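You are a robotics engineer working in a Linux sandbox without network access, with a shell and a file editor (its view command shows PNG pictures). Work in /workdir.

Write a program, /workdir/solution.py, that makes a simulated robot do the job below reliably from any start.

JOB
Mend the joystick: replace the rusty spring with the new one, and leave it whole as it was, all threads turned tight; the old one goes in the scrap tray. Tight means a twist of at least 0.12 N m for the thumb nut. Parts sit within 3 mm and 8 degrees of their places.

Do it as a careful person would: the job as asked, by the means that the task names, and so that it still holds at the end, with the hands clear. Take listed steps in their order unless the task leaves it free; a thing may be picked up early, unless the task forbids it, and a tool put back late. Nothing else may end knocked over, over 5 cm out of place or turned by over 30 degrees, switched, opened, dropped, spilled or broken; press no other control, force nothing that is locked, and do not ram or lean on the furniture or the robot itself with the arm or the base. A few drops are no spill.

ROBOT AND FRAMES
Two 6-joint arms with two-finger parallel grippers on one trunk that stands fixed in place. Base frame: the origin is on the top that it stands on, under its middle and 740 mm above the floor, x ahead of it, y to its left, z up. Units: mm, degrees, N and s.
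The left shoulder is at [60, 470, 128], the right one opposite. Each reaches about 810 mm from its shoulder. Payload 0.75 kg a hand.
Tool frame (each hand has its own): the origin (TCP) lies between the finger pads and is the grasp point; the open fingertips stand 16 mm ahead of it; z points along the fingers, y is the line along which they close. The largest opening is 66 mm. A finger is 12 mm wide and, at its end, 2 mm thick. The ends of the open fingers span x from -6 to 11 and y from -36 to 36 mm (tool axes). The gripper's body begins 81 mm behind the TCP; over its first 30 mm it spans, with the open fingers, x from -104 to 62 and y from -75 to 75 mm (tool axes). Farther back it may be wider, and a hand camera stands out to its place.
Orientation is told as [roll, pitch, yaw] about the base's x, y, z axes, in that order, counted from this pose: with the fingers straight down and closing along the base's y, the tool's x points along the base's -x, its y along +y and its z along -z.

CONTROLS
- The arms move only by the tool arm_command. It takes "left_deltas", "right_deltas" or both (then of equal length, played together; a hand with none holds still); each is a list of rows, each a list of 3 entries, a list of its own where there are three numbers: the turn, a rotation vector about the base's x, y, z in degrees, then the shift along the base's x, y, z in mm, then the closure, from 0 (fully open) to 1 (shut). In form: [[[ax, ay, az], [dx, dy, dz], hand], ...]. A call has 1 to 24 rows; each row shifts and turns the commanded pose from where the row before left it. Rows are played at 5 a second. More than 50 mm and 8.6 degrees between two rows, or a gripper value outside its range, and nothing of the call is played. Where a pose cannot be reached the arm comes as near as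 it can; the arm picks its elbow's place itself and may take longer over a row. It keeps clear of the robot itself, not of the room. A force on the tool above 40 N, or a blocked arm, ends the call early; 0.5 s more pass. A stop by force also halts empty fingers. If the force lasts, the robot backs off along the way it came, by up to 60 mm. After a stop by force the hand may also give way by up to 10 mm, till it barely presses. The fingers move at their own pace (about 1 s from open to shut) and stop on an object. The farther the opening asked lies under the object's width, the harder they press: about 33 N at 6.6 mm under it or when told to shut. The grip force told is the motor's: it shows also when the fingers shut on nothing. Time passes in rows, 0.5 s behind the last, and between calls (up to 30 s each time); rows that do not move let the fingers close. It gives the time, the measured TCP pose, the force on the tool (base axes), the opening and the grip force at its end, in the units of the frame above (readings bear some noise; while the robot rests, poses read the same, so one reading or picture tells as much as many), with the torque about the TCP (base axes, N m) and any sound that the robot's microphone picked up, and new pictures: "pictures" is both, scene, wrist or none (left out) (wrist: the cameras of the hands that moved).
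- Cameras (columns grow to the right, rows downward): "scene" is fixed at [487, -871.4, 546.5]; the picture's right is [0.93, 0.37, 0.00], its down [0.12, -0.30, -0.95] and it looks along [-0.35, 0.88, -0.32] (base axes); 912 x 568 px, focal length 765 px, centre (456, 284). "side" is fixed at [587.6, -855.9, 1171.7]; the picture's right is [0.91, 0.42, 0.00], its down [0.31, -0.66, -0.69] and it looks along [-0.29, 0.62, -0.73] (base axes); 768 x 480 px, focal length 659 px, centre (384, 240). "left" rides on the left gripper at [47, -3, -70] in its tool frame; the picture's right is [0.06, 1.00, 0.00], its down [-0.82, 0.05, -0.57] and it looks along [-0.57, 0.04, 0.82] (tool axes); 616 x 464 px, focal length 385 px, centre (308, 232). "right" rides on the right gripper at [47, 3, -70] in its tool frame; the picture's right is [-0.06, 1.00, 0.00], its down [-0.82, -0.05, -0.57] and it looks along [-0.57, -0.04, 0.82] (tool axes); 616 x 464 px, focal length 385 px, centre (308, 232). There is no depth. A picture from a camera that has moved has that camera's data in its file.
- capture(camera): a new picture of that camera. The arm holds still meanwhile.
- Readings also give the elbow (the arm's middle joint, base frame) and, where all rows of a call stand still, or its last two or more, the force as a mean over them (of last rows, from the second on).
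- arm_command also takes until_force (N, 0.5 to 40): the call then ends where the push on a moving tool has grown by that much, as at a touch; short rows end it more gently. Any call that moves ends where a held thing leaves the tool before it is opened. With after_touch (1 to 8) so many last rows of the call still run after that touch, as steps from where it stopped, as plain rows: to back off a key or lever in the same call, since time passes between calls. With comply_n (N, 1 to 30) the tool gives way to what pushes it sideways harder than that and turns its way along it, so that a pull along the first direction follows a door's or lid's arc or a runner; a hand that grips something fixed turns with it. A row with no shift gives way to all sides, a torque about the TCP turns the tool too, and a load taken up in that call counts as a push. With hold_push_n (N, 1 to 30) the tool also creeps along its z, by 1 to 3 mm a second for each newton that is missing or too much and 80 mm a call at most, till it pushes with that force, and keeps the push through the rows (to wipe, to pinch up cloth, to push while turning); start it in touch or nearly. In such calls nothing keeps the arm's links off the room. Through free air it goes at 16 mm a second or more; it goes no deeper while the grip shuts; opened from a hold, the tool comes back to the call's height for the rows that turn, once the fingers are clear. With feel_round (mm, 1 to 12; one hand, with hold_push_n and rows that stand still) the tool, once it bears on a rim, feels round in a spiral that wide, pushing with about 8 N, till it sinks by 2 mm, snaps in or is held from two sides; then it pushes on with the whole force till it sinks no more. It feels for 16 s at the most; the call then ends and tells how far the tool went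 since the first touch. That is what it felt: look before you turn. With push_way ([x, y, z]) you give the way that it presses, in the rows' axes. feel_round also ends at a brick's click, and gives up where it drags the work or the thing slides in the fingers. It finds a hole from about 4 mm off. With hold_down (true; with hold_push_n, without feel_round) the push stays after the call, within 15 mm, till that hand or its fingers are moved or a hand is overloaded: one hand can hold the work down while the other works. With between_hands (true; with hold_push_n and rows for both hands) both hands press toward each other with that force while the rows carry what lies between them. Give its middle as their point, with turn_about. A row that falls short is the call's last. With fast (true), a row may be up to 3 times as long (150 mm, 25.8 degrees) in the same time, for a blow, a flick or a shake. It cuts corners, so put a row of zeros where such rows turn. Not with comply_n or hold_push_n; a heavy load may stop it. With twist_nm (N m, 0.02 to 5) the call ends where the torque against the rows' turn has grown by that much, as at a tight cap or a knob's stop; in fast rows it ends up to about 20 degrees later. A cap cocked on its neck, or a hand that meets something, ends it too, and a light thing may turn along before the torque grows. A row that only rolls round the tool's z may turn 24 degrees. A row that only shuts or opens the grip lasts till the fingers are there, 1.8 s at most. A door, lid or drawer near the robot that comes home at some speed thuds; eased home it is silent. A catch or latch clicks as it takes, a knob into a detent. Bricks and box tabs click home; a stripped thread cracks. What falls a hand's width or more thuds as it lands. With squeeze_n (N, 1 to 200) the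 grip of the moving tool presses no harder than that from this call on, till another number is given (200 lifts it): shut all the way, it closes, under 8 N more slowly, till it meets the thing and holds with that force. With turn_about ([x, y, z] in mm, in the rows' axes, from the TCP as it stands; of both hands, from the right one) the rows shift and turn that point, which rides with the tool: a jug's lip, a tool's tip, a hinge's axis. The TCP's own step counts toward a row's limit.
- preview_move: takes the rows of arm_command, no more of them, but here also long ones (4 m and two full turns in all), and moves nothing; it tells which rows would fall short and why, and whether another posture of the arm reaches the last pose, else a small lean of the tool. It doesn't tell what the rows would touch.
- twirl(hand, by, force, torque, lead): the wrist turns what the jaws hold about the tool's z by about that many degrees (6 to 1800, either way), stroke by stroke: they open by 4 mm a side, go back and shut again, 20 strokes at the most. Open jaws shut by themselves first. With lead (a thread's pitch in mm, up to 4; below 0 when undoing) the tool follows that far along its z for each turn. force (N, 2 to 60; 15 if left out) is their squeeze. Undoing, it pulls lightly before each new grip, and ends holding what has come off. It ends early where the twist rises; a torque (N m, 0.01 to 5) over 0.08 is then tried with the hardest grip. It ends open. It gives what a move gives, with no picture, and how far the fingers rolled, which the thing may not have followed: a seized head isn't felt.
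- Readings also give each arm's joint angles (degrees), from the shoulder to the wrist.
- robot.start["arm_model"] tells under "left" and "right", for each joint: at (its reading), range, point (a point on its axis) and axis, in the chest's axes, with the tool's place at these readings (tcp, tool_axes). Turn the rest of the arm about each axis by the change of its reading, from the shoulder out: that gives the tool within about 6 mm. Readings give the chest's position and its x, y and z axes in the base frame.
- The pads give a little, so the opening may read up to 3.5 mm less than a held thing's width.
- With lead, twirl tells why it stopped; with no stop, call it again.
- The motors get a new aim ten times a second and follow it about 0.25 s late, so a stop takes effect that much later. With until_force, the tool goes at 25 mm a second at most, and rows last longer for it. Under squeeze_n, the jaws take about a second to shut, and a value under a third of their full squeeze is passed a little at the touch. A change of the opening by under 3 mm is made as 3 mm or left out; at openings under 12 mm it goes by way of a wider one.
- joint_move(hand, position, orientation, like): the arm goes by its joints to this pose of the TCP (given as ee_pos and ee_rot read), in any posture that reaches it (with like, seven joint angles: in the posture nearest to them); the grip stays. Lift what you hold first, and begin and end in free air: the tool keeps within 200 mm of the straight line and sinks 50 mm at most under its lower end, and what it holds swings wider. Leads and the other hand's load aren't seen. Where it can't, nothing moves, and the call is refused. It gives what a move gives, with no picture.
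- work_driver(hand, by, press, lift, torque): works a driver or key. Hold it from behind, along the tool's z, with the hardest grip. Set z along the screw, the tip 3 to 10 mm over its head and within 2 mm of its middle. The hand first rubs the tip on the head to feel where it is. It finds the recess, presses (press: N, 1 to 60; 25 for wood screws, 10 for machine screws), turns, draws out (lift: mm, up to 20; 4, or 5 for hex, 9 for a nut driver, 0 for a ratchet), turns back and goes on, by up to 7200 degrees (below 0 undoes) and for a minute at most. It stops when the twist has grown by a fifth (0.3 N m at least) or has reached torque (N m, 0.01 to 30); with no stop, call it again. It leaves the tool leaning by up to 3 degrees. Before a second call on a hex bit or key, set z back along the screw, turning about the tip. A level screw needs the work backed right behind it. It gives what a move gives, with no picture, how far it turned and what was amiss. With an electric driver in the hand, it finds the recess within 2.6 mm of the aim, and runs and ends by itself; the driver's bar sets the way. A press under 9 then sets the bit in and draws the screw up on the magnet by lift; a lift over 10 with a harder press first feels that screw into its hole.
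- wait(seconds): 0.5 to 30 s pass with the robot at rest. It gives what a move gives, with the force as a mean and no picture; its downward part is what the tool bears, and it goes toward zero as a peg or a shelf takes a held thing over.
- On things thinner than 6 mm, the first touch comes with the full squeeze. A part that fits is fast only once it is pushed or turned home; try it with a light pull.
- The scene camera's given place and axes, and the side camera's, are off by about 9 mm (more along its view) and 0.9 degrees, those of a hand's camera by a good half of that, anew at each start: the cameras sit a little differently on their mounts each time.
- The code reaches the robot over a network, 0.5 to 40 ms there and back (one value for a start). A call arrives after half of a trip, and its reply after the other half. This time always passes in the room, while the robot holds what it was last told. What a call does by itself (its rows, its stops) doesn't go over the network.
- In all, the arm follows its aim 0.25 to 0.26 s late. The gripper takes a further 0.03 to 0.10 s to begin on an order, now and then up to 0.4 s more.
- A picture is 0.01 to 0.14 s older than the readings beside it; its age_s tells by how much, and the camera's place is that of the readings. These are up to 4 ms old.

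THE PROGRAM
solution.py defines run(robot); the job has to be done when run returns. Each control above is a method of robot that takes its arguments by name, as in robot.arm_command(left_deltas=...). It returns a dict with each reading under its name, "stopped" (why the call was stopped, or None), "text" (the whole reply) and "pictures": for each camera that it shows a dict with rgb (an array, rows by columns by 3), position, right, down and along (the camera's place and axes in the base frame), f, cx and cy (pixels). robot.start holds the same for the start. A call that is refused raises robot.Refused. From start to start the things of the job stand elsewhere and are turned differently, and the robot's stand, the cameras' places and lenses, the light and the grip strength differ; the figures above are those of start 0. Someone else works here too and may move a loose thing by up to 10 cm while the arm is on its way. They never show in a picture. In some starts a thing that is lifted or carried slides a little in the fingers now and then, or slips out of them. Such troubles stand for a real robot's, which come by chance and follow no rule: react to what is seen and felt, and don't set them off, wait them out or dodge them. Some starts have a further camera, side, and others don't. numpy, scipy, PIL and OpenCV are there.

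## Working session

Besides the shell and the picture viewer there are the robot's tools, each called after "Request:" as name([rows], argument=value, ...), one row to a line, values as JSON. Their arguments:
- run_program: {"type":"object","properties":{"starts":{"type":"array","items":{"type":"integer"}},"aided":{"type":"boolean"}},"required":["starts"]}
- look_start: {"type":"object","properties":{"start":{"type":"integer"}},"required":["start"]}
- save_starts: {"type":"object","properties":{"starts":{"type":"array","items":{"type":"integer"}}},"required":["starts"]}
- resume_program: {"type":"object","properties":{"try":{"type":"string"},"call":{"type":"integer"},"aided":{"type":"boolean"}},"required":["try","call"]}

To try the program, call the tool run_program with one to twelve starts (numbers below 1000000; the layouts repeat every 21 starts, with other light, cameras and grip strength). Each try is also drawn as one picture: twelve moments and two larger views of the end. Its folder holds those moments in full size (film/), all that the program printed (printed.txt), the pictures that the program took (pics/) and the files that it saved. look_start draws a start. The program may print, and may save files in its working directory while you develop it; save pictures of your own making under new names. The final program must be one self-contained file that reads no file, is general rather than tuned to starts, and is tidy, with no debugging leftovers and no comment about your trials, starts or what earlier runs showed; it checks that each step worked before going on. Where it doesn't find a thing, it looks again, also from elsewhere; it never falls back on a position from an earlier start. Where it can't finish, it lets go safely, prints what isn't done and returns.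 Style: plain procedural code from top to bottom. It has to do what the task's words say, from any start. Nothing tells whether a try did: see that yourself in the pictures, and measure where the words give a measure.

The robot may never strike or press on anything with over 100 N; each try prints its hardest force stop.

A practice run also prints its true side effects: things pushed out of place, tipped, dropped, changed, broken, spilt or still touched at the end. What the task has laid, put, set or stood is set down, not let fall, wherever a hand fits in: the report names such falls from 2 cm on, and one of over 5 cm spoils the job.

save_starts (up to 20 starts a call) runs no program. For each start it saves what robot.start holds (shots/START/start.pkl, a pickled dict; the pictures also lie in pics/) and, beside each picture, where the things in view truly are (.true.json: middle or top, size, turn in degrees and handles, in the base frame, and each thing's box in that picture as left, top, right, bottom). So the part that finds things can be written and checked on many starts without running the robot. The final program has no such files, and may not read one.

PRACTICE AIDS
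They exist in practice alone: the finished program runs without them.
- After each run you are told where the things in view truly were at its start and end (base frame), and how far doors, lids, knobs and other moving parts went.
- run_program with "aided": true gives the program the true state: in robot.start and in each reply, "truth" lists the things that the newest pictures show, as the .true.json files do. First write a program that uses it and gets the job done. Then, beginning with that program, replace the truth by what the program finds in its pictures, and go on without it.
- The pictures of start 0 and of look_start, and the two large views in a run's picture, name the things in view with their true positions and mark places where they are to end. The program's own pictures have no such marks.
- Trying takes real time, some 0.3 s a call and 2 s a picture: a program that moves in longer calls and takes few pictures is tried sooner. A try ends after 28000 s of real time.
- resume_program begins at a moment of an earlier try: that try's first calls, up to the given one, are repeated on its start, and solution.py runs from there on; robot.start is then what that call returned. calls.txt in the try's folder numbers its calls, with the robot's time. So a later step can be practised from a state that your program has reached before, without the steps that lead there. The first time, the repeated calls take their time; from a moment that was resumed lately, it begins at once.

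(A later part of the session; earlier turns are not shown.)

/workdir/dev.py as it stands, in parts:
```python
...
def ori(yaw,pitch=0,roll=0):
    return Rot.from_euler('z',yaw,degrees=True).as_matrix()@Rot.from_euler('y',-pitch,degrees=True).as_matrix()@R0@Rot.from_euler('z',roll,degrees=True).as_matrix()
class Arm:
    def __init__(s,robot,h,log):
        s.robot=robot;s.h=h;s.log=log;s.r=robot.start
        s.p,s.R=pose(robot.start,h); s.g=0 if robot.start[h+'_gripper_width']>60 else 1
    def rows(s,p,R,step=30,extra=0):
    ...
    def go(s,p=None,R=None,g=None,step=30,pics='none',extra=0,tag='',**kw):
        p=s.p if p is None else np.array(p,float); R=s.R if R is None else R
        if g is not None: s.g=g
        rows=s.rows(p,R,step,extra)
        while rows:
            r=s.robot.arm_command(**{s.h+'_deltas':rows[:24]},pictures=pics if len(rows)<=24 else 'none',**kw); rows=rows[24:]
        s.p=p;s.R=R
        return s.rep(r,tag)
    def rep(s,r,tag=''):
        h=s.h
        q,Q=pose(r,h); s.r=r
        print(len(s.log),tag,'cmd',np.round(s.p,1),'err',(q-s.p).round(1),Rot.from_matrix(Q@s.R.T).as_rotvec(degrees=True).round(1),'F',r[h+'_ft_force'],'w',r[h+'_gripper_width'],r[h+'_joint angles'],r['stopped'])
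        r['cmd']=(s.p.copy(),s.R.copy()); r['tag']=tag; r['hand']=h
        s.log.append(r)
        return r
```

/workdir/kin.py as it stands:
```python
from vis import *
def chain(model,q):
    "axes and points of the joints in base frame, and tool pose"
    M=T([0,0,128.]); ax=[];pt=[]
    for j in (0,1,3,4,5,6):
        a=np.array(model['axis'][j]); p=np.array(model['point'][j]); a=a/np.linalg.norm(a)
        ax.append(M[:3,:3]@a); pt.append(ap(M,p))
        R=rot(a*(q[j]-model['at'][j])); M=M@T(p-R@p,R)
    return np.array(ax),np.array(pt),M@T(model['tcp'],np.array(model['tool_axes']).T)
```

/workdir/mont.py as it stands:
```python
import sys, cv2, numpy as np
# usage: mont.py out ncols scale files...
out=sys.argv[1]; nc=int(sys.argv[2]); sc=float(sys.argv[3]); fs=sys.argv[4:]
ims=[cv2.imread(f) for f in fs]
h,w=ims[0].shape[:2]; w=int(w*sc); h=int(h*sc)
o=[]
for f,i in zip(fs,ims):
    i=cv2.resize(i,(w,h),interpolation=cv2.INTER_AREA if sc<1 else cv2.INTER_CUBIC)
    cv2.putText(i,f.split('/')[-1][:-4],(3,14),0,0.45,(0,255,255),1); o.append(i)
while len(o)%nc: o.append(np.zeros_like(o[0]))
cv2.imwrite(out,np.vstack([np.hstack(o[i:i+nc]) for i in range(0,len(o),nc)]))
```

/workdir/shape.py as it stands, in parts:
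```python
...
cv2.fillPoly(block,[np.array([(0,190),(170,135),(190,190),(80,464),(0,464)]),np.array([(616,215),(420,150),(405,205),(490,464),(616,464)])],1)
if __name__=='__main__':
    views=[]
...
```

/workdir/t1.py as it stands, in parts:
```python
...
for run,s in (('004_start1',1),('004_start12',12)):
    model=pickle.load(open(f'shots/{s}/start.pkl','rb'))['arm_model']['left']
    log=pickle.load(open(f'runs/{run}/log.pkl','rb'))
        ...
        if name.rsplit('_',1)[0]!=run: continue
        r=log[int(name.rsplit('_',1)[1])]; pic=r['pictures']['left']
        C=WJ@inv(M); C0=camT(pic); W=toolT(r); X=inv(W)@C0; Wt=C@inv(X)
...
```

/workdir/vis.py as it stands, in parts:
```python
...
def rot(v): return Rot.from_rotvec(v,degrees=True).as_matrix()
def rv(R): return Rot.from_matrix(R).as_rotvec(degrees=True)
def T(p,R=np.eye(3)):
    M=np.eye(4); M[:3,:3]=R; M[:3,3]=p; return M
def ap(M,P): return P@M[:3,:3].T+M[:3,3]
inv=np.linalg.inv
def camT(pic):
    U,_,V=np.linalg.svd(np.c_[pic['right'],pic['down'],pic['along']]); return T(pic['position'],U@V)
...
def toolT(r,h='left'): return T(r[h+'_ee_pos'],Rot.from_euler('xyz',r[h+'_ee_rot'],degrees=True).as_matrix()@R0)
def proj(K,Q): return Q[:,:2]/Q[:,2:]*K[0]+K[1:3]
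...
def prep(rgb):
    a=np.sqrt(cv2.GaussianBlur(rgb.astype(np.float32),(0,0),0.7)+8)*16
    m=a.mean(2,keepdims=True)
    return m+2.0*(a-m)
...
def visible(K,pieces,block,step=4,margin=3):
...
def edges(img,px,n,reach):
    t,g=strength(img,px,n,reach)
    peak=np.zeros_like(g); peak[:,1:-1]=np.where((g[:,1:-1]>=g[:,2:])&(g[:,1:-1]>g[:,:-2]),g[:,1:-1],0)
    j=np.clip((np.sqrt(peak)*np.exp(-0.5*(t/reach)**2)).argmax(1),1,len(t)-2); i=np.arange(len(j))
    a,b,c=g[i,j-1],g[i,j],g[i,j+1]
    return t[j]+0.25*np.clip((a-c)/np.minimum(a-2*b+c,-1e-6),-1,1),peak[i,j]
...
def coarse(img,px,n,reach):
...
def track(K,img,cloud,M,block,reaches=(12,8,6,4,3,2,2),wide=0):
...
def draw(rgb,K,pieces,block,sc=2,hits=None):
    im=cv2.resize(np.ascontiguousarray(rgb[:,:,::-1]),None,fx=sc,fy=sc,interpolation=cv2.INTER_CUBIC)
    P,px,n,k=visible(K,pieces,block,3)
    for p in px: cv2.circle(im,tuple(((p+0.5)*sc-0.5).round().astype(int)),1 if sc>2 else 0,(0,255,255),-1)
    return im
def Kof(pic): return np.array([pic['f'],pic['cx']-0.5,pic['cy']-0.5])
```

View /workdir/tmp/a.png

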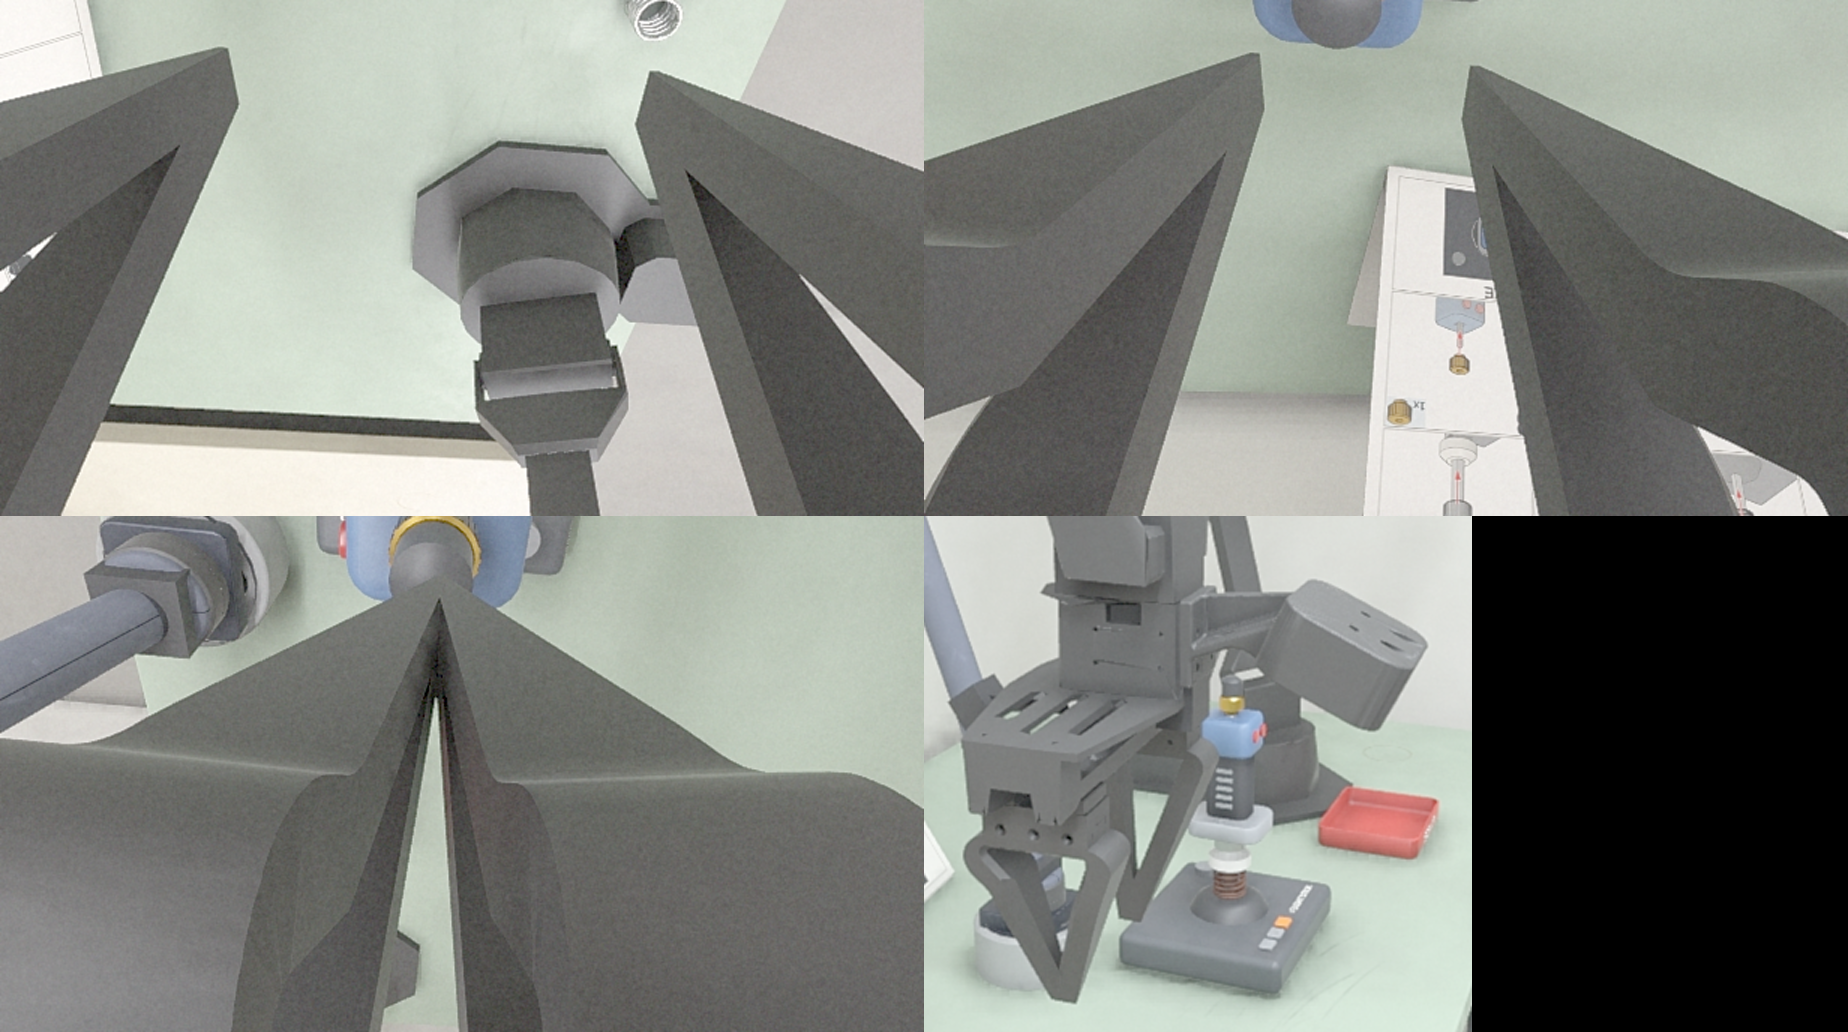

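```bash
cd /workdir; cat > fing.py <<'EOF'
from vis import *
np.set_printoptions(linewidth=200,suppress=True,precision=2)
def fingers(p,w):
    out=[]
    for s in (-1,1):
        pts=[(p['x0'],0,p['z']),(p['x1'],0,p['z']),(p['x0'],p['t'],p['z']),(p['x1'],p['t'],p['z']),
             (p['X0'],p['yi'],-34),(p['X1'],p['yi'],-34),(p['X0'],p['yo'],-34),(p['X1'],p['yo'],-34)]
        a=np.array(pts,float); a[:,1]=s*(a[:,1]+w/2+p['dw']); out.append(a)
    return out
if __name__=='__main__':
    p=dict(x0=-6,x1=6,z=16,t=2,X0=-22,X1=22,yi=2,yo=16,dw=0)
    views=[]
    for s in range(40):
        d=pickle.load(open(f'shots/{s}/start.pkl','rb'))
        for h in ('left','right'):
            pic=d['pictures'][h]; views.append(dict(pics=[(pic,d[h+'_gripper_width'],prep(pic['rgb']))],M0=inv(camT(pic))@toolT(d,h),name=f'{s}{h}'))
    log=pickle.load(open('runs/003_start1/log.pkl','rb'))
    rs=[r for r in log if 'left' in (r.get('pictures') or {})]
    print([r['left_gripper_width'] for r in rs])
    views.append(dict(pics=[(r['pictures']['left'],r['left_gripper_width'],prep(r['pictures']['left']['rgb'])) for r in (rs[3],rs[5])],M0=inv(camT(rs[0]['pictures']['left']))@toolT(rs[0]),name='multi'))
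    K=np.array([385.3,307.5,231.5]); blk=np.zeros((464,616),np.uint8)
    def hits(v,reach,wide=0):
        out=[]
        for pic,w,img in v['pics']:
            P,px,n,k=visible(K,[ap(v['M'],c) for c in fingers(p,w)],blk,3)
            ok=ap(inv(v['M']),P)[:,2]>-20; P,px,n,k=P[ok],px[ok],n[ok],k[ok]
            if wide:
                d=coarse(img,px,n,wide); v['M']=T(np.r_[d/K[0]*95,0])@v['M']; return
            d,s=edges(img,px,n,reach); out.append((P,px+d[:,None]*n,n,k,np.clip(s/10,0,1)**2/(1+(d/reach/0.4)**2)**2,w))
        return out
    def dist(p,M,hs):
        o=[]
        for P,q,n,k,wt,w in hs:
            m=fingers(p,w); e=np.zeros(len(q))
            for j in (0,1):
                u=proj(K,ap(M,m[j])); h=cv2.convexHull(u.astype(np.float32),returnPoints=False)[:,0]; a=u[h]; d=np.roll(a,-1,0)-a
                nn=np.c_[d[:,1],-d[:,0]]/np.hypot(*d.T)[:,None]
                e[k==j]=(q[k==j]@nn.T-(a*nn).sum(1)).max(1)
            o.append(e)
        return np.concatenate(o)
    for v in views: v['M']=v['M0'].copy(); hits(v,0,45)
    names=['x0','x1','t','X0','X1','yi','yo','z']
    def err(M,M0):
        D=inv(M0)@M; C=inv(M)[:3,3]-inv(M0)[:3,3]; return np.r_[C/3.,rv(D[:3,:3])/0.3]
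    for it,reach in enumerate([25,25,20,15,12,8,6,5,4,3,3,3,2,2,2]):
        H=np.eye(len(names))*0.01; g=np.zeros(len(names))
        for v in views:
            hs=hits(v,reach); sw=np.sqrt(np.concatenate([h[4] for h in hs]))/max(0.5,reach/4)
            f=lambda p,M: np.r_[sw*dist(p,M,hs),err(M,v['M0'])]
            e=f(p,v['M'])
            A=np.array([(f({**p,a:p[a]+0.01},v['M'])-e)/0.01 for a in names]).T
            B=np.array([(f(p,v['M']@T(d[3:],rot(d[:3])))-e)/0.01 for d in np.eye(6)*0.01]).T
            v['A'],v['Bi'],v['e']=A,np.linalg.pinv(B),e; v['res']=dist(p,v['M'],hs)
            Pj=B@v['Bi']; A=A-Pj@A; e=e-Pj@e; H+=A.T@A; g-=A.T@e
        x=np.linalg.solve(H,g)
        for a,d in zip(names,x): p[a]+=d
        for v in views:
            d=-v['Bi']@(v['e']+v['A']@x); v['M']=v['M']@T(d[3:],rot(d[:3]))
        if it%3==2: print({a:round(float(p[a]),2) for a in names})
    E=np.array([err(v['M'],v['M0'])*[3,3,3,.3,.3,.3] for v in views]); print(E.mean(0),E.std(0),abs(E).max(0),E[-1])
    print(np.array([(abs(v['res'])<0.7).mean() for v in views]))
    v=views[-1]
    cv2.imwrite('tmp/a.png',np.hstack([draw(pic['rgb'],K,[ap(v['M'],c) for c in fingers(p,w)],blk)[250:,200:1000] for pic,w,_ in v['pics']]))
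EOF
time python3 fing.py
```

```text
[65.9, 65.9, 0.0, 33.0, 65.9, 65.9, 65.9, 65.9, 65.9]
{'x0': -3.01, 'x1': 7.26, 't': 1.37, 'X0': -13.82, 'X1': 19.11, 'yi': 1.23, 'yo': 20.63, 'z': 18.35}
{'x0': -2.77, 'x1': 7.35, 't': 1.52, 'X0': -17.79, 'X1': 18.91, 'yi': 3.41, 'yo': 21.07, 'z': 18.03}
{'x0': -2.68, 'x1': 7.38, 't': 1.6, 'X0': -18.19, 'X1': 18.82, 'yi': 3.66, 'yo': 21.35, 'z': 17.89}
{'x0': -2.61, 'x1': 7.41, 't': 1.61, 'X0': -18.77, 'X1': 18.61, 'yi': 3.98, 'yo': 22.02, 'z': 17.79}
{'x0': -2.57, 'x1': 7.42, 't': 1.62, 'X0': -19.37, 'X1': 18.47, 'yi': 4.29, 'yo': 22.44, 'z': 17.75}
[-0.   -0.04  0.    0.02  0.01  0.05] [3.56 4.11 4.64 0.3  0.35 0.64] [11.65 10.68 12.29  0.72  0.97  1.81] [-1.44  4.56  4.23  0.45  0.62 -0.03]
[1.   1.   0.79 1.   0.99 1.   0.97 0.72 0.99 1.   0.79 1.   0.74 1.   0.97 1.   0.95 1.   0.71 0.88 1.   1.   0.99 0.74 1.   0.89 1.   0.8  0.99 0.74 0.98 1.   0.99 1.   0.72 0.98 1.   1.   0.64
 0.98 0.99 0.99 1.   1.   0.76 0.99 0.67 1.   0.98 1.   0.79 0.85 0.79 1.   1.   1.   0.66 1.   0.95 0.78 1.   1.   0.98 1.   0.66 0.83 1.   1.   0.98 0.8  0.67 1.   0.99 0.98 1.   1.   0.98 0.77
 0.75 0.75 0.78]
real	0m21.687s
user	0m23.943s
sys	0m2.359s
```

View /workdir/tmp/a.png

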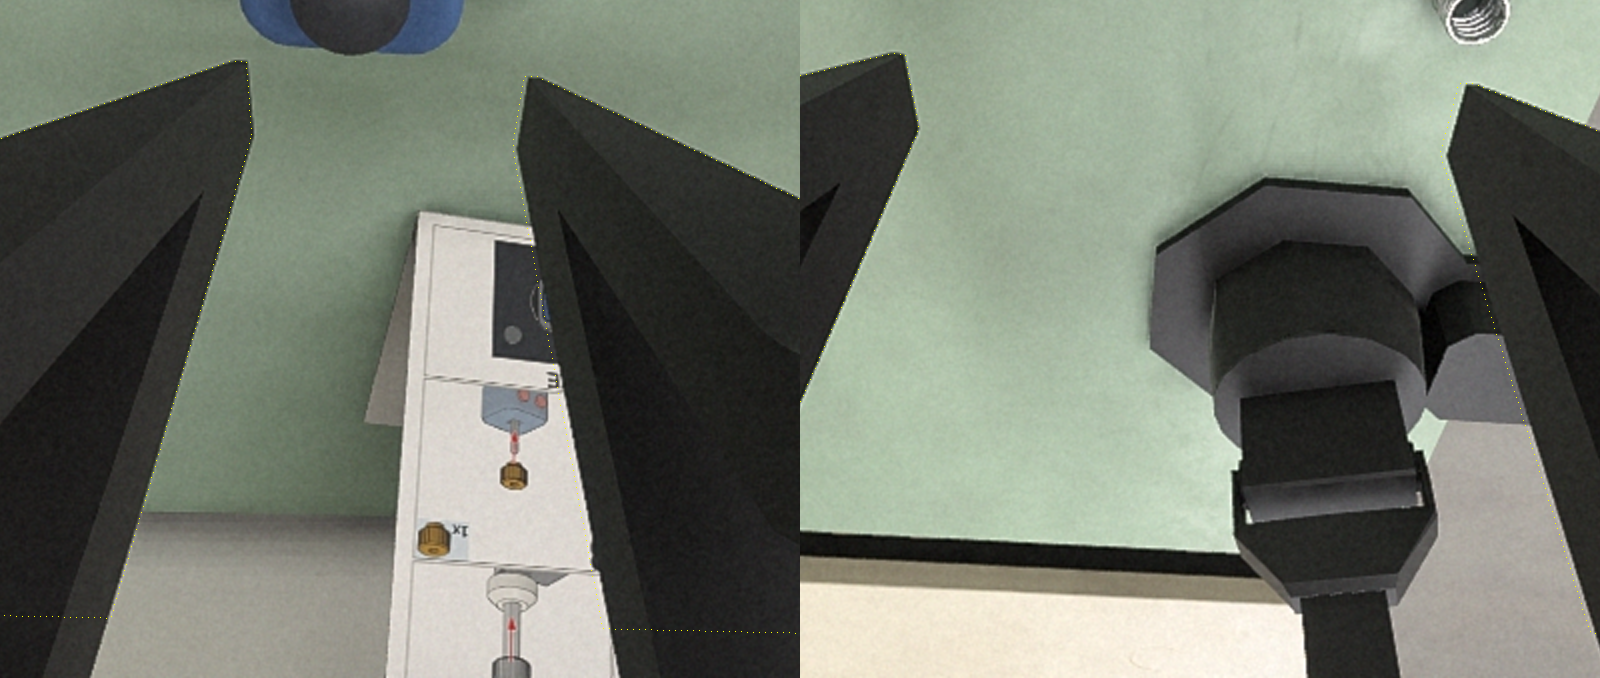

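```bash
cd /workdir; cat >> kin.py <<'EOF'
JN=[0,1,3,4,5,6]
def jacobian(model,q):
    ax,pt,F=chain(model,q); return np.vstack([np.cross(ax,F[:3,3]-pt).T*np.pi/180,ax.T]),F
def diff(A,B): return np.r_[A[:3,3]-B[:3,3],rv(A[:3,:3]@B[:3,:3].T)]
EOF
cat > t2.py <<'EOF'
from kin import *
np.set_printoptions(linewidth=200,suppress=True,precision=2)
for run,s in (('004_start1',1),('004_start12',12)):
    model=pickle.load(open(f'shots/{s}/start.pkl','rb'))['arm_model']['left']
    log=pickle.load(open(f'runs/{run}/log.pkl','rb'))
    st=pickle.load(open(f'shots/{s}/start.pkl','rb')); qp=np.array(st['left_joint angles'])
    print(run)
    for r in log[:17]:
        q=np.array(r['left_joint angles']); J,F=jacobian(model,q)
        e=np.linalg.solve(J,diff(T(*r['cmd']),toolT(r)))
        tau=J.T@np.r_[np.array(r['left_ft_force'])*180/np.pi/1000,r['left_ft_torque']]
        print('dir',np.sign((q-qp)[JN]).astype(int),'cmd-q',e,'tau',tau); qp=q
EOF
python3 t2.py
```

```text
004_start1
dir [ 1  1 -1  1 -1 -1] cmd-q [ 0.52  0.31 -1.29 -0.6   0.   -0.28] tau [-0.27  0.97  2.9  -0.22  1.51  0.11]
dir [ 1  1 -1 -1  1  1] cmd-q [-0.15  0.4  -1.29  0.6   0.31  0.47] tau [-0.3   1.23  3.17 -0.09  1.83 -0.13]
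dir [ 1  1 -1  0  1  1] cmd-q [-0.33 -0.78  0.17  0.66 -1.    0.53] tau [ 0.16  0.25  0.63  0.04  0.42 -0.1 ]
dir [-1 -1  1  1 -1 -1] cmd-q [-0.89 -0.7   1.26  2.97 -1.46 -2.73] tau [ 0.16 -0.68 -2.65  0.59 -1.08  0.02]
dir [-1 -1  1  1 -1 -1] cmd-q [-0.85  0.17  0.97  4.4  -0.38 -4.22] tau [ 0.29 -1.08 -2.23  0.55 -0.39  0.03]
dir [-1  1  1  1 -1 -1] cmd-q [-0.77  0.94  0.67  5.15  0.46 -5.02] tau [ 0.37 -0.96 -1.84  0.41  0.09  0.01]
dir [-1  1  1  1  1 -1] cmd-q [-1.13  1.88  0.42  4.31  2.15 -4.98] tau [ 0.33 -1.24 -2.04  0.39  0.51 -0.01]
dir [-1 -1  1  1  1 -1] cmd-q [-0.71  1.28  0.38  2.76  2.22 -3.37] tau [-0.56 -0.11 -1.8   0.54 -0.23 -0.03]
dir [-1 -1  1 -1  1  1] cmd-q [-0.52  1.7   0.69  1.35  1.49 -2.81] tau [-1.04  0.06 -1.41  0.68 -0.73 -0.05]
dir [ 1  1 -1 -1 -1  1] cmd-q [-0.08  1.83 -0.65  2.16  0.21 -2.88] tau [ 0.43  0.6   2.51 -0.87  0.43 -0.04]
dir [ 1 -1 -1 -1  1  1] cmd-q [-0.01  0.69 -0.9   1.67 -0.25 -1.57] tau [ 0.07  0.78  2.43 -0.68  0.73 -0.02]
dir [ 1  1 -1 -1  1  1] cmd-q [-0.16  0.16 -0.61  0.64 -0.7  -0.5 ] tau [-0.04  1.    2.79 -0.42  1.25 -0.08]
dir [ 1  1 -1 -1  1 -1] cmd-q [-0.02  0.52 -1.55  0.33  0.4  -0.3 ] tau [-0.08  1.37  3.29  0.    1.96  0.05]
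dir [-1  1  1  1  1 -1] cmd-q [ 0.03  0.5  -0.36  0.95  0.48 -0.05] tau [-0.31 -0.96 -0.94  0.26 -0.29  0.01]
dir [-1  1  1  1 -1 -1] cmd-q [ 0.07  0.88 -0.93  0.85  0.59 -0.16] tau [ 0.06 -1.13 -0.91  0.45  0.01  0.13]
dir [ 0  1  1 -1 -1 -1] cmd-q [ 0.11  1.   -1.14  0.35  0.54 -0.12] tau [-0.5  -1.08 -0.81  0.41  0.19  0.05]
dir [ 0  1  1 -1 -1 -1] cmd-q [ 0.13  0.84 -1.05  0.26  0.81 -0.19] tau [ 0.01 -1.4  -1.03  0.7   0.18  0.05]
004_start12
dir [ 1  1 -1  1 -1 -1] cmd-q [ 0.96  0.13 -1.07 -0.86  0.1  -0.33] tau [-0.35  0.63  2.74 -0.25  1.63  0.13]
dir [ 1  1 -1 -1  1  1] cmd-q [ 0.14 -0.06 -0.83  0.45  0.07  0.4 ] tau [ 0.01  0.77  2.83  0.04  1.84 -0.12]
dir [ 1  1 -1 -1  1  1] cmd-q [-0.14 -1.34  1.32  0.68 -1.67  0.24] tau [ 0.35  0.57  1.56  0.21  1.04 -0.15]
dir [-1 -1  1  1 -1 -1] cmd-q [-1.1  -0.57  0.77  2.85 -0.86 -2.83] tau [-0.08 -0.46 -2.16  0.47 -0.93  0.1 ]
dir [-1 -1  1  1 -1 -1] cmd-q [-0.97  0.32  0.05  3.44 -0.24 -3.74] tau [-0.1  -0.15 -1.85  0.4  -0.59  0.05]
dir [-1  1  1  1 -1 -1] cmd-q [-0.57  1.45  0.24  5.15 -0.03 -5.26] tau [ 0.2  -0.93 -1.45  0.33  0.09  0.01]
dir [-1  1  1  1  1 -1] cmd-q [-1.38  1.94  0.17  4.07  2.04 -4.92] tau [ 0.64 -1.16 -1.35  0.28  0.68  0.04]
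dir [-1 -1  1  1  1 -1] cmd-q [-1.29  1.01  0.49  1.98  2.57 -2.84] tau [ 0.25 -0.3  -1.27  0.3   0.21  0.04]
dir [-1 -1  1 -1  1  1] cmd-q [-0.96  1.27  0.46  0.93  1.73 -2.05] tau [-1.01  0.42 -0.9   0.45 -0.96 -0.07]
dir [ 1  1 -1 -1 -1  1] cmd-q [-1.33  1.46 -0.69  1.59  1.6  -2.82] tau [ 0.08  0.49  1.76 -0.63  0.14 -0.03]
dir [ 1 -1 -1 -1  1  1] cmd-q [-0.96  0.51 -0.55  2.51  0.59 -2.72] tau [-0.12  0.61  2.23 -0.75  0.63 -0.06]
dir [ 1  1 -1 -1  1  1] cmd-q [-0.15 -0.14 -0.39  0.54 -0.43 -0.46] tau [-0.28  0.78  2.59 -0.56  1.23 -0.09]
dir [ 1  1 -1 -1  1 -1] cmd-q [-0.14  0.44 -1.25  0.36  0.4  -0.6 ] tau [-0.62  1.1   2.94 -0.22  1.8   0.11]
dir [-1  1  1  1  1 -1] cmd-q [-0.23  0.33  0.13  1.03  0.32 -0.52] tau [ 0.2  -1.11 -0.65  0.3  -0.04  0.09]
dir [-1  1  1  1 -1 -1] cmd-q [-0.17  0.58 -0.06  0.79  0.32 -0.8 ] tau [ 0.09 -0.24 -0.51  0.14 -0.22  0.17]
dir [ 0  1  1 -1 -1 -1] cmd-q [-0.14  0.4  -0.15  0.13  0.23 -0.48] tau [-0.08 -0.9  -0.74  0.5   0.07  0.09]
dir [-1  1  1 -1 -1 -1] cmd-q [-0.12  0.68 -0.82  0.2   0.51 -0.28] tau [ 0.17 -0.65 -0.62  0.52  0.01  0.08]
```

```bash
cd /workdir; cat > body.py <<'EOF'
def run(robot):
    log=[]
    L=Arm(robot,'left',log); model=robot.start['arm_model']['left']
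    J=np.array([150,100,0.])
    try:
        L.go([150,130,330],ori(-90))
        L.go([150,100,330],ori(0))
        L.go([150,100,330],ori(90))
        r=L.go(J+[0,40,285],ori(90,-55),pics='wrist',extra=3)
        q0=np.array(r['left_joint angles']); F0=chain(model,q0)[2]; C0=T(L.p,L.R)
        for j in JN:
            for k in [2,4,6,5,4,3,2,1,0,-1,-2,-4,-6,-5,-4,-3,-2,-1,0,1,2,0]:
                q=q0.copy(); q[j]+=k*(0.2 if j<4 else 0.35)
                C=chain(model,q)[2]@inv(F0)@C0
                r=L.go(C[:3,3],C[:3,:3],pics='wrist',extra=1,tag=f'{j} {q[j]-q0[j]:.2f}')
    finally:
        pickle.dump(log,open('log.pkl','wb'))
EOF
cat > mk.sh <<'EOF'
(cat vis.py; grep -v '^from vis' kin.py; sed 's/^    def rep(s,r,tag=..):/&/' dev.py; cat body.py) > solution.py
EOF
sed -i 's/^        print(len(s.log)/        if VERB: print(len(s.log)/; s/^R0=/VERB=False\nR0=/' dev.py; sh mk.sh
```

```text
(no output)
```

Request:
run_program(starts=[1,12])

```text
start 1: the program ran to its end; ended at 139 s after 136 calls; force stops 0; side effects: none; picture: runs/005_start1/film.png
truly, at the start (base frame, mm): new spring middle [22.0, 248.0, 15.0], turned -38.0 degrees; spring cup middle [150.0, 100.0, 88.0], turned -90.0 degrees; spacer collar middle [150.0, 100.0, 104.0], turned -90.0 degrees; hand rest middle [150.0, 100.0, 120.0], turned -90.0 degrees; rubber grip middle [150.0, 100.0, 158.0], turned -90.0 degrees; stick head middle [148.0, 100.0, 204.0], turned -90.0 degrees; thumb nut middle [150.0, 100.0, 229.0], turned -90.0 degrees; end cap middle [150.0, 100.0, 246.0], turned -90.0 degrees; rusty spring middle [150.0, 100.0, 65.0], turned -90.0 degrees; scrap top [80.0, -200.0, 4.0], turned -90.0 degrees; pliers middle [453.0, -443.0, 8.0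], turned -75.0 degrees; joystick leaflet middle [484.0, 341.0, 133.0], turned -96.0 degrees; torch middle [600.0, -400.0, 22.0], turned -100.0 degrees; joystick base middle [150.0, 100.0, 123.0], turned -90.0 degrees
truly, at the end (base frame, mm): new spring middle [22.0, 248.0, 15.0], turned -38.0 degrees; spring cup middle [150.0, 100.0, 88.0], turned -90.0 degrees; spacer collar middle [150.0, 100.0, 104.0], turned -90.0 degrees; hand rest middle [150.0, 100.0, 120.0], turned -90.0 degrees; rubber grip middle [150.0, 100.0, 158.0], turned -90.0 degrees; stick head middle [148.0, 100.0, 204.0], turned -90.0 degrees; thumb nut middle [150.0, 100.0, 229.0], turned -90.0 degrees; end cap middle [150.0, 100.0, 246.0], turned -90.0 degrees; rusty spring middle [150.0, 100.0, 65.0], turned -90.0 degrees; scrap top [80.0, -200.0, 4.0], turned -90.0 degrees; joystick base middle [150.0, 100.0, 123.0], turned -90.0 degrees; pliers middle [453.0, -443.0, 8.0], turned -75.0 degrees; joystick leaflet middle [484.0, 341.0, 133.0], turned -96.0 degrees; torch middle [600.0, -400.0, 22.0], turned -100.0 degrees; scrap tray middle [80.0, -200.0, 13.0], turned -90.0 degrees

start 12: the program ran to its end; ended at 138 s after 136 calls; force stops 0; side effects: none; picture: runs/005_start12/film.png
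truly, at the start (base frame, mm): new spring middle [22.0, 242.0, 15.0], turned -6.0 degrees; spring cup middle [150.0, 100.0, 88.0], turned -90.0 degrees; spacer collar middle [150.0, 100.0, 104.0], turned -90.0 degrees; hand rest middle [150.0, 100.0, 120.0], turned -90.0 degrees; rubber grip middle [150.0, 100.0, 158.0], turned -90.0 degrees; stick head middle [148.0, 100.0, 204.0], turned -90.0 degrees; thumb nut middle [150.0, 100.0, 229.0], turned -90.0 degrees; end cap middle [150.0, 100.0, 246.0], turned -90.0 degrees; rusty spring middle [150.0, 100.0, 65.0], turned -90.0 degrees; pliers middle [453.0, -443.0, 8.0], turned -75.0 degrees; joystick leaflet middle [425.0, 496.0, 133.0], turned -91.0 degrees; torch middle [600.0, -400.0, 22.0], turned -100.0 degrees; joystick base middle [150.0, 100.0, 123.0], turned -90.0 degrees
truly, at the end (base frame, mm): new spring middle [22.0, 242.0, 15.0], turned -6.0 degrees; spring cup middle [150.0, 100.0, 88.0], turned -90.0 degrees; spacer collar middle [150.0, 100.0, 104.0], turned -90.0 degrees; hand rest middle [150.0, 100.0, 120.0], turned -90.0 degrees; rubber grip middle [150.0, 100.0, 158.0], turned -90.0 degrees; stick head middle [148.0, 100.0, 204.0], turned -90.0 degrees; thumb nut middle [150.0, 100.0, 229.0], turned -90.0 degrees; end cap middle [150.0, 100.0, 246.0], turned -90.0 degrees; rusty spring middle [150.0, 100.0, 65.0], turned -90.0 degrees; scrap top [80.0, -200.0, 4.0], turned -90.0 degrees; joystick base middle [150.0, 100.0, 123.0], turned -90.0 degrees; pliers middle [453.0, -443.0, 8.0], turned -75.0 degrees; torch middle [600.0, -400.0, 22.0], turned -100.0 degrees; scrap tray middle [80.0, -200.0, 13.0], turned -90.0 degrees
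```

```bash
cd /workdir; python3 -c "import matplotlib; print(matplotlib.__version__)"; cat > t3.py <<'EOF'
from kin import *
import shape
np.set_printoptions(linewidth=200,suppress=True,precision=2)
p,vs=pickle.load(open('tmp/shape.pkl','rb')); p.update(ox=-16,dx=22); m=shape.model(p)
WJ=T([150,100,0],rot([0,0,-90]))
S=230
can=np.full((S*4,S*6,3),255,np.uint8)
for si,(run,s) in enumerate((('005_start1',1),('005_start12',12))):
    model=pickle.load(open(f'shots/{s}/start.pkl','rb'))['arm_model']['left']
    log=pickle.load(open(f'runs/{run}/log.pkl','rb'))[3:]
    M=None; out=[]
    for r in log:
        pic=r['pictures']['left']
        M,h=track(Kof(pic),prep(pic['rgb']),m,inv(camT(pic))@WJ if M is None else inv(camT(pic))@C0@M,shape.block,wide=50 if M is None else 0); C0=camT(pic)
        W=toolT(r); out.append((W,WJ@inv(M)@inv(C0)@W,r))
    J,_=jacobian(model,log[0]['left_joint angles'])
    for j in range(6):
        seg=out[1+22*j:1+22*(j+1)]
        c=np.array([float(r['tag'].split()[1]) for _,_,r in seg])
        q=np.array([np.linalg.solve(J,diff(W,out[0][0])) for W,_,_ in seg])
        t=np.array([np.linalg.solve(J,diff(Wt,out[0][1])) for _,Wt,_ in seg])
        print(run,j,'cmd-q up',(c-q[:,j])[[1,2,-2]],'down',(c-q[:,j])[[10,11,12]],'true-q up',(t-q)[[1,2,-2],j],'down',(t-q)[[10,11,12],j])
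        sc=S/3.4 if j<3 else S/6
        for row,(a,b) in enumerate(((c,q[:,j]),(q[:,j],t[:,j]))):
            o=np.array([j*S+S/2,(si*2+row)*S+S/2]); P=(np.c_[a-a.mean(),-(b-b.mean())]*sc+o).astype(np.int32)
            cv2.polylines(can,[P],False,(255*row,0,200-200*row),1,cv2.LINE_AA)
            for k in P: cv2.circle(can,tuple(k),2,(0,0,0),-1)
cv2.imwrite('tmp/a.png',can)
EOF
python3 t3.py
```

```text
005_start1 0 cmd-q up [0.78 0.49 0.7 ] down [0.49 0.29 0.44] true-q up [-0.02  0.07 -0.09] down [-0.08 -0.02 -0.08]
005_start1 1 cmd-q up [0.48 0.63 0.56] down [-0.33 -0.2   0.01] true-q up [-0.02 -0.02 -0.07] down [-0.04 -0.02 -0.02]
005_start1 2 cmd-q up [ 0.05  0.12 -0.23] down [-0.92 -0.78 -1.12] true-q up [-0.02  0.03  0.03] down [ 0.   -0.01 -0.03]
005_start1 3 cmd-q up [-0.65 -0.42 -0.83] down [-0.88 -0.84 -0.88] true-q up [0.   0.02 0.09] down [0.12 0.25 0.18]
005_start1 4 cmd-q up [-0.24 -0.32 -0.23] down [-0.59 -0.5  -0.43] true-q up [-0.06  0.1   0.05] down [0.06 0.04 0.07]
005_start1 5 cmd-q up [1.43 1.38 1.1 ] down [1.2  0.52 0.89] true-q up [-0.03  0.02 -0.15] down [-0.16 -0.28 -0.23]
005_start12 0 cmd-q up [0.67 0.49 0.6 ] down [ 0.03 -0.06  0.13] true-q up [ 0.01 -0.01 -0.  ] down [ 0.01 -0.05 -0.02]
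005_start12 1 cmd-q up [0.85 0.76 0.6 ] down [-0.17  0.03  0.12] true-q up [-0.    0.01  0.03] down [0.06 0.04 0.03]
005_start12 2 cmd-q up [ 0.08 -0.2   0.25] down [-0.75 -0.82 -0.65] true-q up [-0.   -0.03 -0.03] down [-0.03 -0.02 -0.1 ]
005_start12 3 cmd-q up [ 0.12  0.56 -0.01] down [-0.    0.24 -0.14] true-q up [-0.05  0.05 -0.01] down [-0.06 -0.    0.03]
005_start12 4 cmd-q up [-0.04 -0.16  0.04] down [-0.27 -0.64 -0.15] true-q up [ 0.03 -0.05 -0.03] down [0.02 0.1  0.07]
005_start12 5 cmd-q up [1.04 0.49 0.57] down [ 0.04  0.33 -0.05] true-q up [ 0.03 -0.06  0.01] down [-0.08  0.12  0.  ]Traceback (most recent call last):
  File "<string>", line 1, in <module>
    import matplotlib; print(matplotlib.__version__)
    ^^^^^^^^^^^^^^^^^
ModuleNotFoundError: No module named 'matplotlib'
```

View /workdir/tmp/a.png

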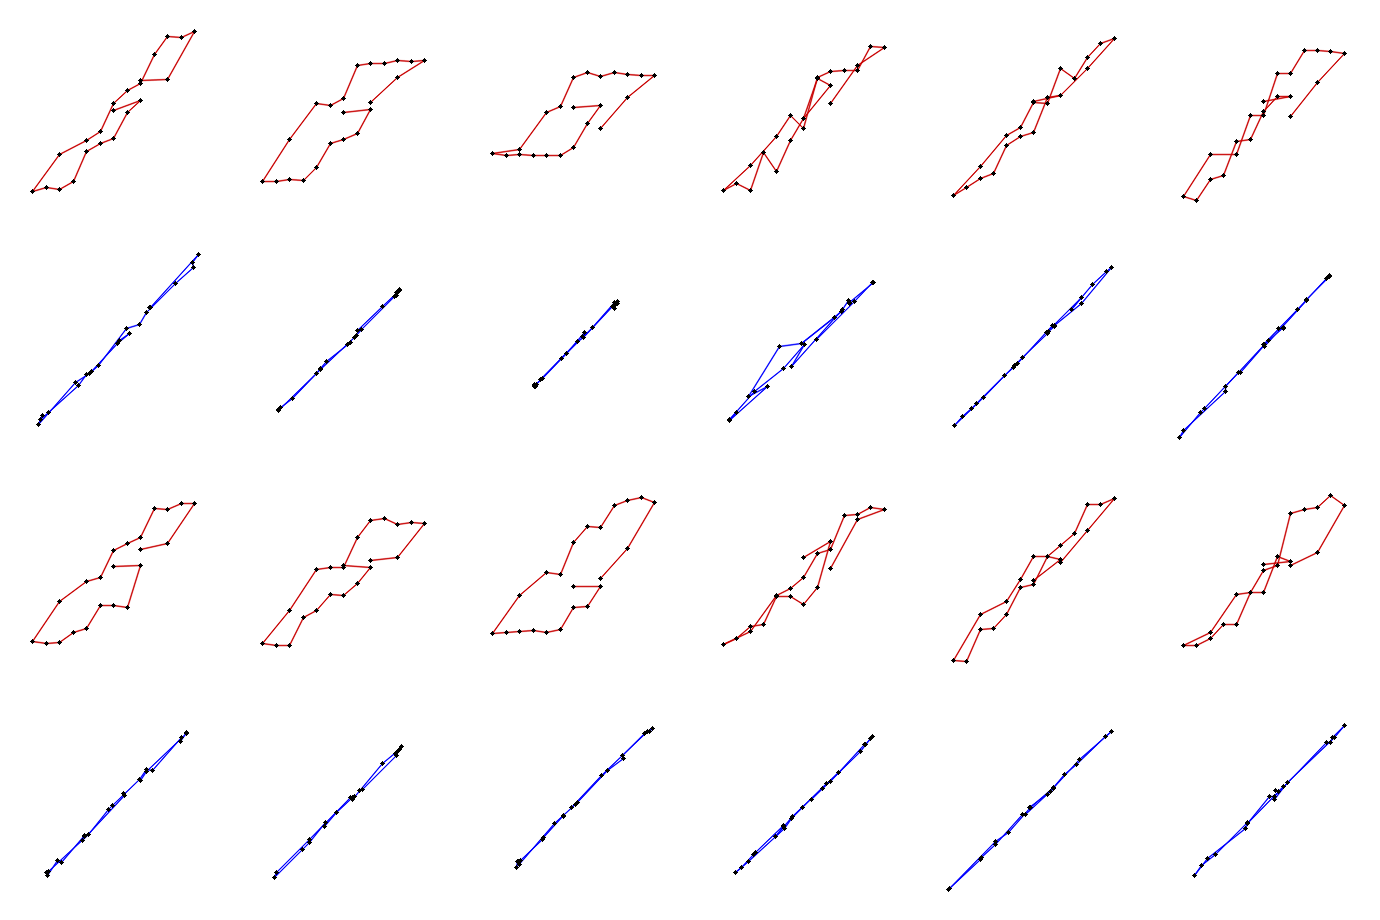

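```bash
cd /workdir
cat > body.py <<'EOF'
def run(robot):
    log=[]
    L=Arm(robot,'left',log); model=robot.start['arm_model']['left']
    J=np.array([150,100,0.]); rng=np.random.default_rng(0)
    def play(seq,Jm):
        rows=[]; prev=np.zeros(6)
        for s in seq:
            d=Jm@(s-prev); prev=s; rows.append([d[3:].tolist(),d[:3].tolist(),0])
        return robot.arm_command(left_deltas=rows)
    db=np.array([.3,.4,.45,.25,.2,.35])
    try:
        L.go([150,130,330],ori(-90))
        L.go([150,100,330],ori(0))
        L.go([150,100,330],ori(90))
        r=L.go(J+[0,40,285],ori(90,-55),extra=3)
        W0=toolT(r); Jm,_=jacobian(model,r['left_joint angles'])
        def dith(e,amp,n,hold):
            a=np.repeat(np.linspace(1,0,n+1)[:-1]*(-1)**np.arange(n),hold)
            s=np.sign(e)
            return [e+amp*db*k*s for k in a]+[e,e]
        meth={'int':lambda e:[e,e,e],
              'pulse':lambda e:[e+np.sign(e)*db*(abs(e)>0.04)*0.8]*3+[e,e],
              'd1.5x8x1':lambda e:dith(e,1.5,8,1),
              'd3x16x1':lambda e:dith(e,3,16,1),
              'd1.5x6x2':lambda e:dith(e,1.5,6,2),
              'd2x10x2':lambda e:dith(e,2,10,2)}
        for name,m in meth.items():
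            E=[]
            for t in range(6):
                W=W0.copy(); W[:3,3]+=rng.uniform(-6,6,3); es=[]
                for it in range(6):
                    e=np.linalg.solve(Jm,diff(W,toolT(r)))
                    r=play(m(e),Jm); d=diff(W,toolT(r)); es.append([np.hypot(*d[:2]),abs(d[2]),np.linalg.norm(d[3:])])
                E.append(es)
            E=np.array(E); print(name,'xy',E[:,:,0].mean(0).round(2),'z',E[:,:,1].mean(0).round(2),'rot',E[:,:,2].mean(0).round(2))
    finally:
        pickle.dump(log,open('log.pkl','wb'))
EOF
sh mk.sh
```

```text
(no output)
```

Request:
run_program(starts=[1,12])

```text
start 1: the program ran to its end; ended at 648 s after 220 calls; force stops 0; side effects: none; picture: runs/006_start1/film.png
truly, at the start (base frame, mm): new spring middle [22.0, 248.0, 15.0], turned -38.0 degrees; spring cup middle [150.0, 100.0, 88.0], turned -90.0 degrees; spacer collar middle [150.0, 100.0, 104.0], turned -90.0 degrees; hand rest middle [150.0, 100.0, 120.0], turned -90.0 degrees; rubber grip middle [150.0, 100.0, 158.0], turned -90.0 degrees; stick head middle [148.0, 100.0, 204.0], turned -90.0 degrees; thumb nut middle [150.0, 100.0, 229.0], turned -90.0 degrees; end cap middle [150.0, 100.0, 246.0], turned -90.0 degrees; rusty spring middle [150.0, 100.0, 65.0], turned -90.0 degrees; scrap top [80.0, -200.0, 4.0], turned -90.0 degrees; pliers middle [453.0, -443.0, 8.0], turned -75.0 degrees; joystick leaflet middle [484.0, 341.0, 133.0], turned -96.0 degrees; torch middle [600.0, -400.0, 22.0], turned -100.0 degrees; joystick base middle [150.0, 100.0, 123.0], turned -90.0 degrees
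truly, at the end (base frame, mm): new spring middle [22.0, 248.0, 15.0], turned -38.0 degrees; spring cup middle [150.0, 100.0, 88.0], turned -90.0 degrees; spacer collar middle [150.0, 100.0, 104.0], turned -90.0 degrees; hand rest middle [150.0, 100.0, 120.0], turned -90.0 degrees; rubber grip middle [150.0, 100.0, 158.0], turned -90.0 degrees; stick head middle [148.0, 100.0, 204.0], turned -90.0 degrees; thumb nut middle [150.0, 100.0, 229.0], turned -90.0 degrees; end cap middle [150.0, 100.0, 246.0], turned -90.0 degrees; rusty spring middle [150.0, 100.0, 65.0], turned -90.0 degrees; scrap top [80.0, -200.0, 4.0], turned -90.0 degrees; joystick base middle [150.0, 100.0, 123.0], turned -90.0 degrees; pliers middle [453.0, -443.0, 8.0], turned -75.0 degrees; torch middle [600.0, -400.0, 22.0], turned -100.0 degrees; joystick leaflet middle [484.0, 341.0, 133.0], turned -96.0 degrees; scrap tray middle [80.0, -200.0, 13.0], turned -90.0 degrees
int xy [2.36 0.68 0.75 1.4  1.11 0.49] z [4.06 0.75 1.11 1.84 1.41 1.09] rot [0.64 0.22 0.31 0.48 0.25 0.31]
pulse xy [1.48 1.18 1.17 1.25 0.95 1.19] z [1.91 0.58 1.28 0.89 1.11 0.96] rot [0.3  0.38 0.4  0.35 0.49 0.4 ]
d1.5x8x1 xy [1.39 1.14 1.03 0.98 0.96 0.81] z [2.41 0.8  1.6  0.97 0.66 0.93] rot [0.48 0.32 0.4  0.38 0.39 0.33]
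d3x16x1 xy [0.88 1.   0.63 0.83 0.92 0.89] z [1.32 0.85 0.53 0.72 1.27 0.9 ] rot [0.44 0.36 0.31 0.27 0.41 0.35]
d1.5x6x2 xy [0.85 0.88 1.26 0.63 0.67 0.98] z [0.94 0.57 0.77 0.63 0.56 0.53] rot [0.36 0.35 0.31 0.31 0.25 0.25]
d2x10x2 xy [0.72 0.79 1.13 1.16 0.84 1.12] z [0.87 0.82 1.08 0.83 0.68 1.19] rot [0.23 0.3  0.26 0.42 0.34 0.29]

start 12: the program ran to its end; ended at 647 s after 220 calls; force stops 0; side effects: none; picture: runs/006_start12/film.png
truly, at the start (base frame, mm): new spring middle [22.0, 242.0, 15.0], turned -6.0 degrees; spring cup middle [150.0, 100.0, 88.0], turned -90.0 degrees; spacer collar middle [150.0, 100.0, 104.0], turned -90.0 degrees; hand rest middle [150.0, 100.0, 120.0], turned -90.0 degrees; rubber grip middle [150.0, 100.0, 158.0], turned -90.0 degrees; stick head middle [148.0, 100.0, 204.0], turned -90.0 degrees; thumb nut middle [150.0, 100.0, 229.0], turned -90.0 degrees; end cap middle [150.0, 100.0, 246.0], turned -90.0 degrees; rusty spring middle [150.0, 100.0, 65.0], turned -90.0 degrees; pliers middle [453.0, -443.0, 8.0], turned -75.0 degrees; joystick leaflet middle [425.0, 496.0, 133.0], turned -91.0 degrees; torch middle [600.0, -400.0, 22.0], turned -100.0 degrees; joystick base middle [150.0, 100.0, 123.0], turned -90.0 degrees
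truly, at the end (base frame, mm): new spring middle [22.0, 242.0, 15.0], turned -6.0 degrees; spring cup middle [150.0, 100.0, 88.0], turned -90.0 degrees; spacer collar middle [150.0, 100.0, 104.0], turned -90.0 degrees; hand rest middle [150.0, 100.0, 120.0], turned -90.0 degrees; rubber grip middle [150.0, 100.0, 158.0], turned -90.0 degrees; stick head middle [148.0, 100.0, 204.0], turned -90.0 degrees; thumb nut middle [150.0, 100.0, 229.0], turned -90.0 degrees; end cap middle [150.0, 100.0, 246.0], turned -90.0 degrees; rusty spring middle [150.0, 100.0, 65.0], turned -90.0 degrees; joystick base middle [150.0, 100.0, 123.0], turned -90.0 degrees; pliers middle [453.0, -443.0, 8.0], turned -75.0 degrees; torch middle [600.0, -400.0, 22.0], turned -100.0 degrees; scrap tray middle [80.0, -200.0, 13.0], turned -90.0 degrees
int xy [2.16 1.05 0.78 1.42 1.25 1.25] z [3.61 0.65 1.39 1.59 1.08 1.25] rot [0.67 0.32 0.38 0.45 0.45 0.43]
pulse xy [1.14 0.87 0.82 0.8  1.22 1.32] z [1.36 0.82 0.59 0.7  1.13 0.26] rot [0.4  0.35 0.38 0.39 0.51 0.36]
d1.5x8x1 xy [1.45 0.96 1.46 1.18 1.17 1.29] z [1.43 0.61 1.72 0.45 0.54 0.51] rot [0.32 0.38 0.52 0.33 0.36 0.32]
d3x16x1 xy [1.36 1.37 1.68 1.33 0.91 1.39] z [0.7  0.99 1.75 0.91 1.08 0.79] rot [0.38 0.4  0.56 0.36 0.35 0.42]
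d1.5x6x2 xy [1.03 1.15 1.26 1.75 1.51 1.63] z [1.19 1.25 0.74 0.78 1.61 0.88] rot [0.45 0.29 0.39 0.4  0.54 0.46]
d2x10x2 xy [1.64 1.92 1.44 1.25 1.39 1.7 ] z [0.85 0.75 1.49 1.7  0.98 1.48] rot [0.37 0.45 0.37 0.57 0.39 0.43]
```

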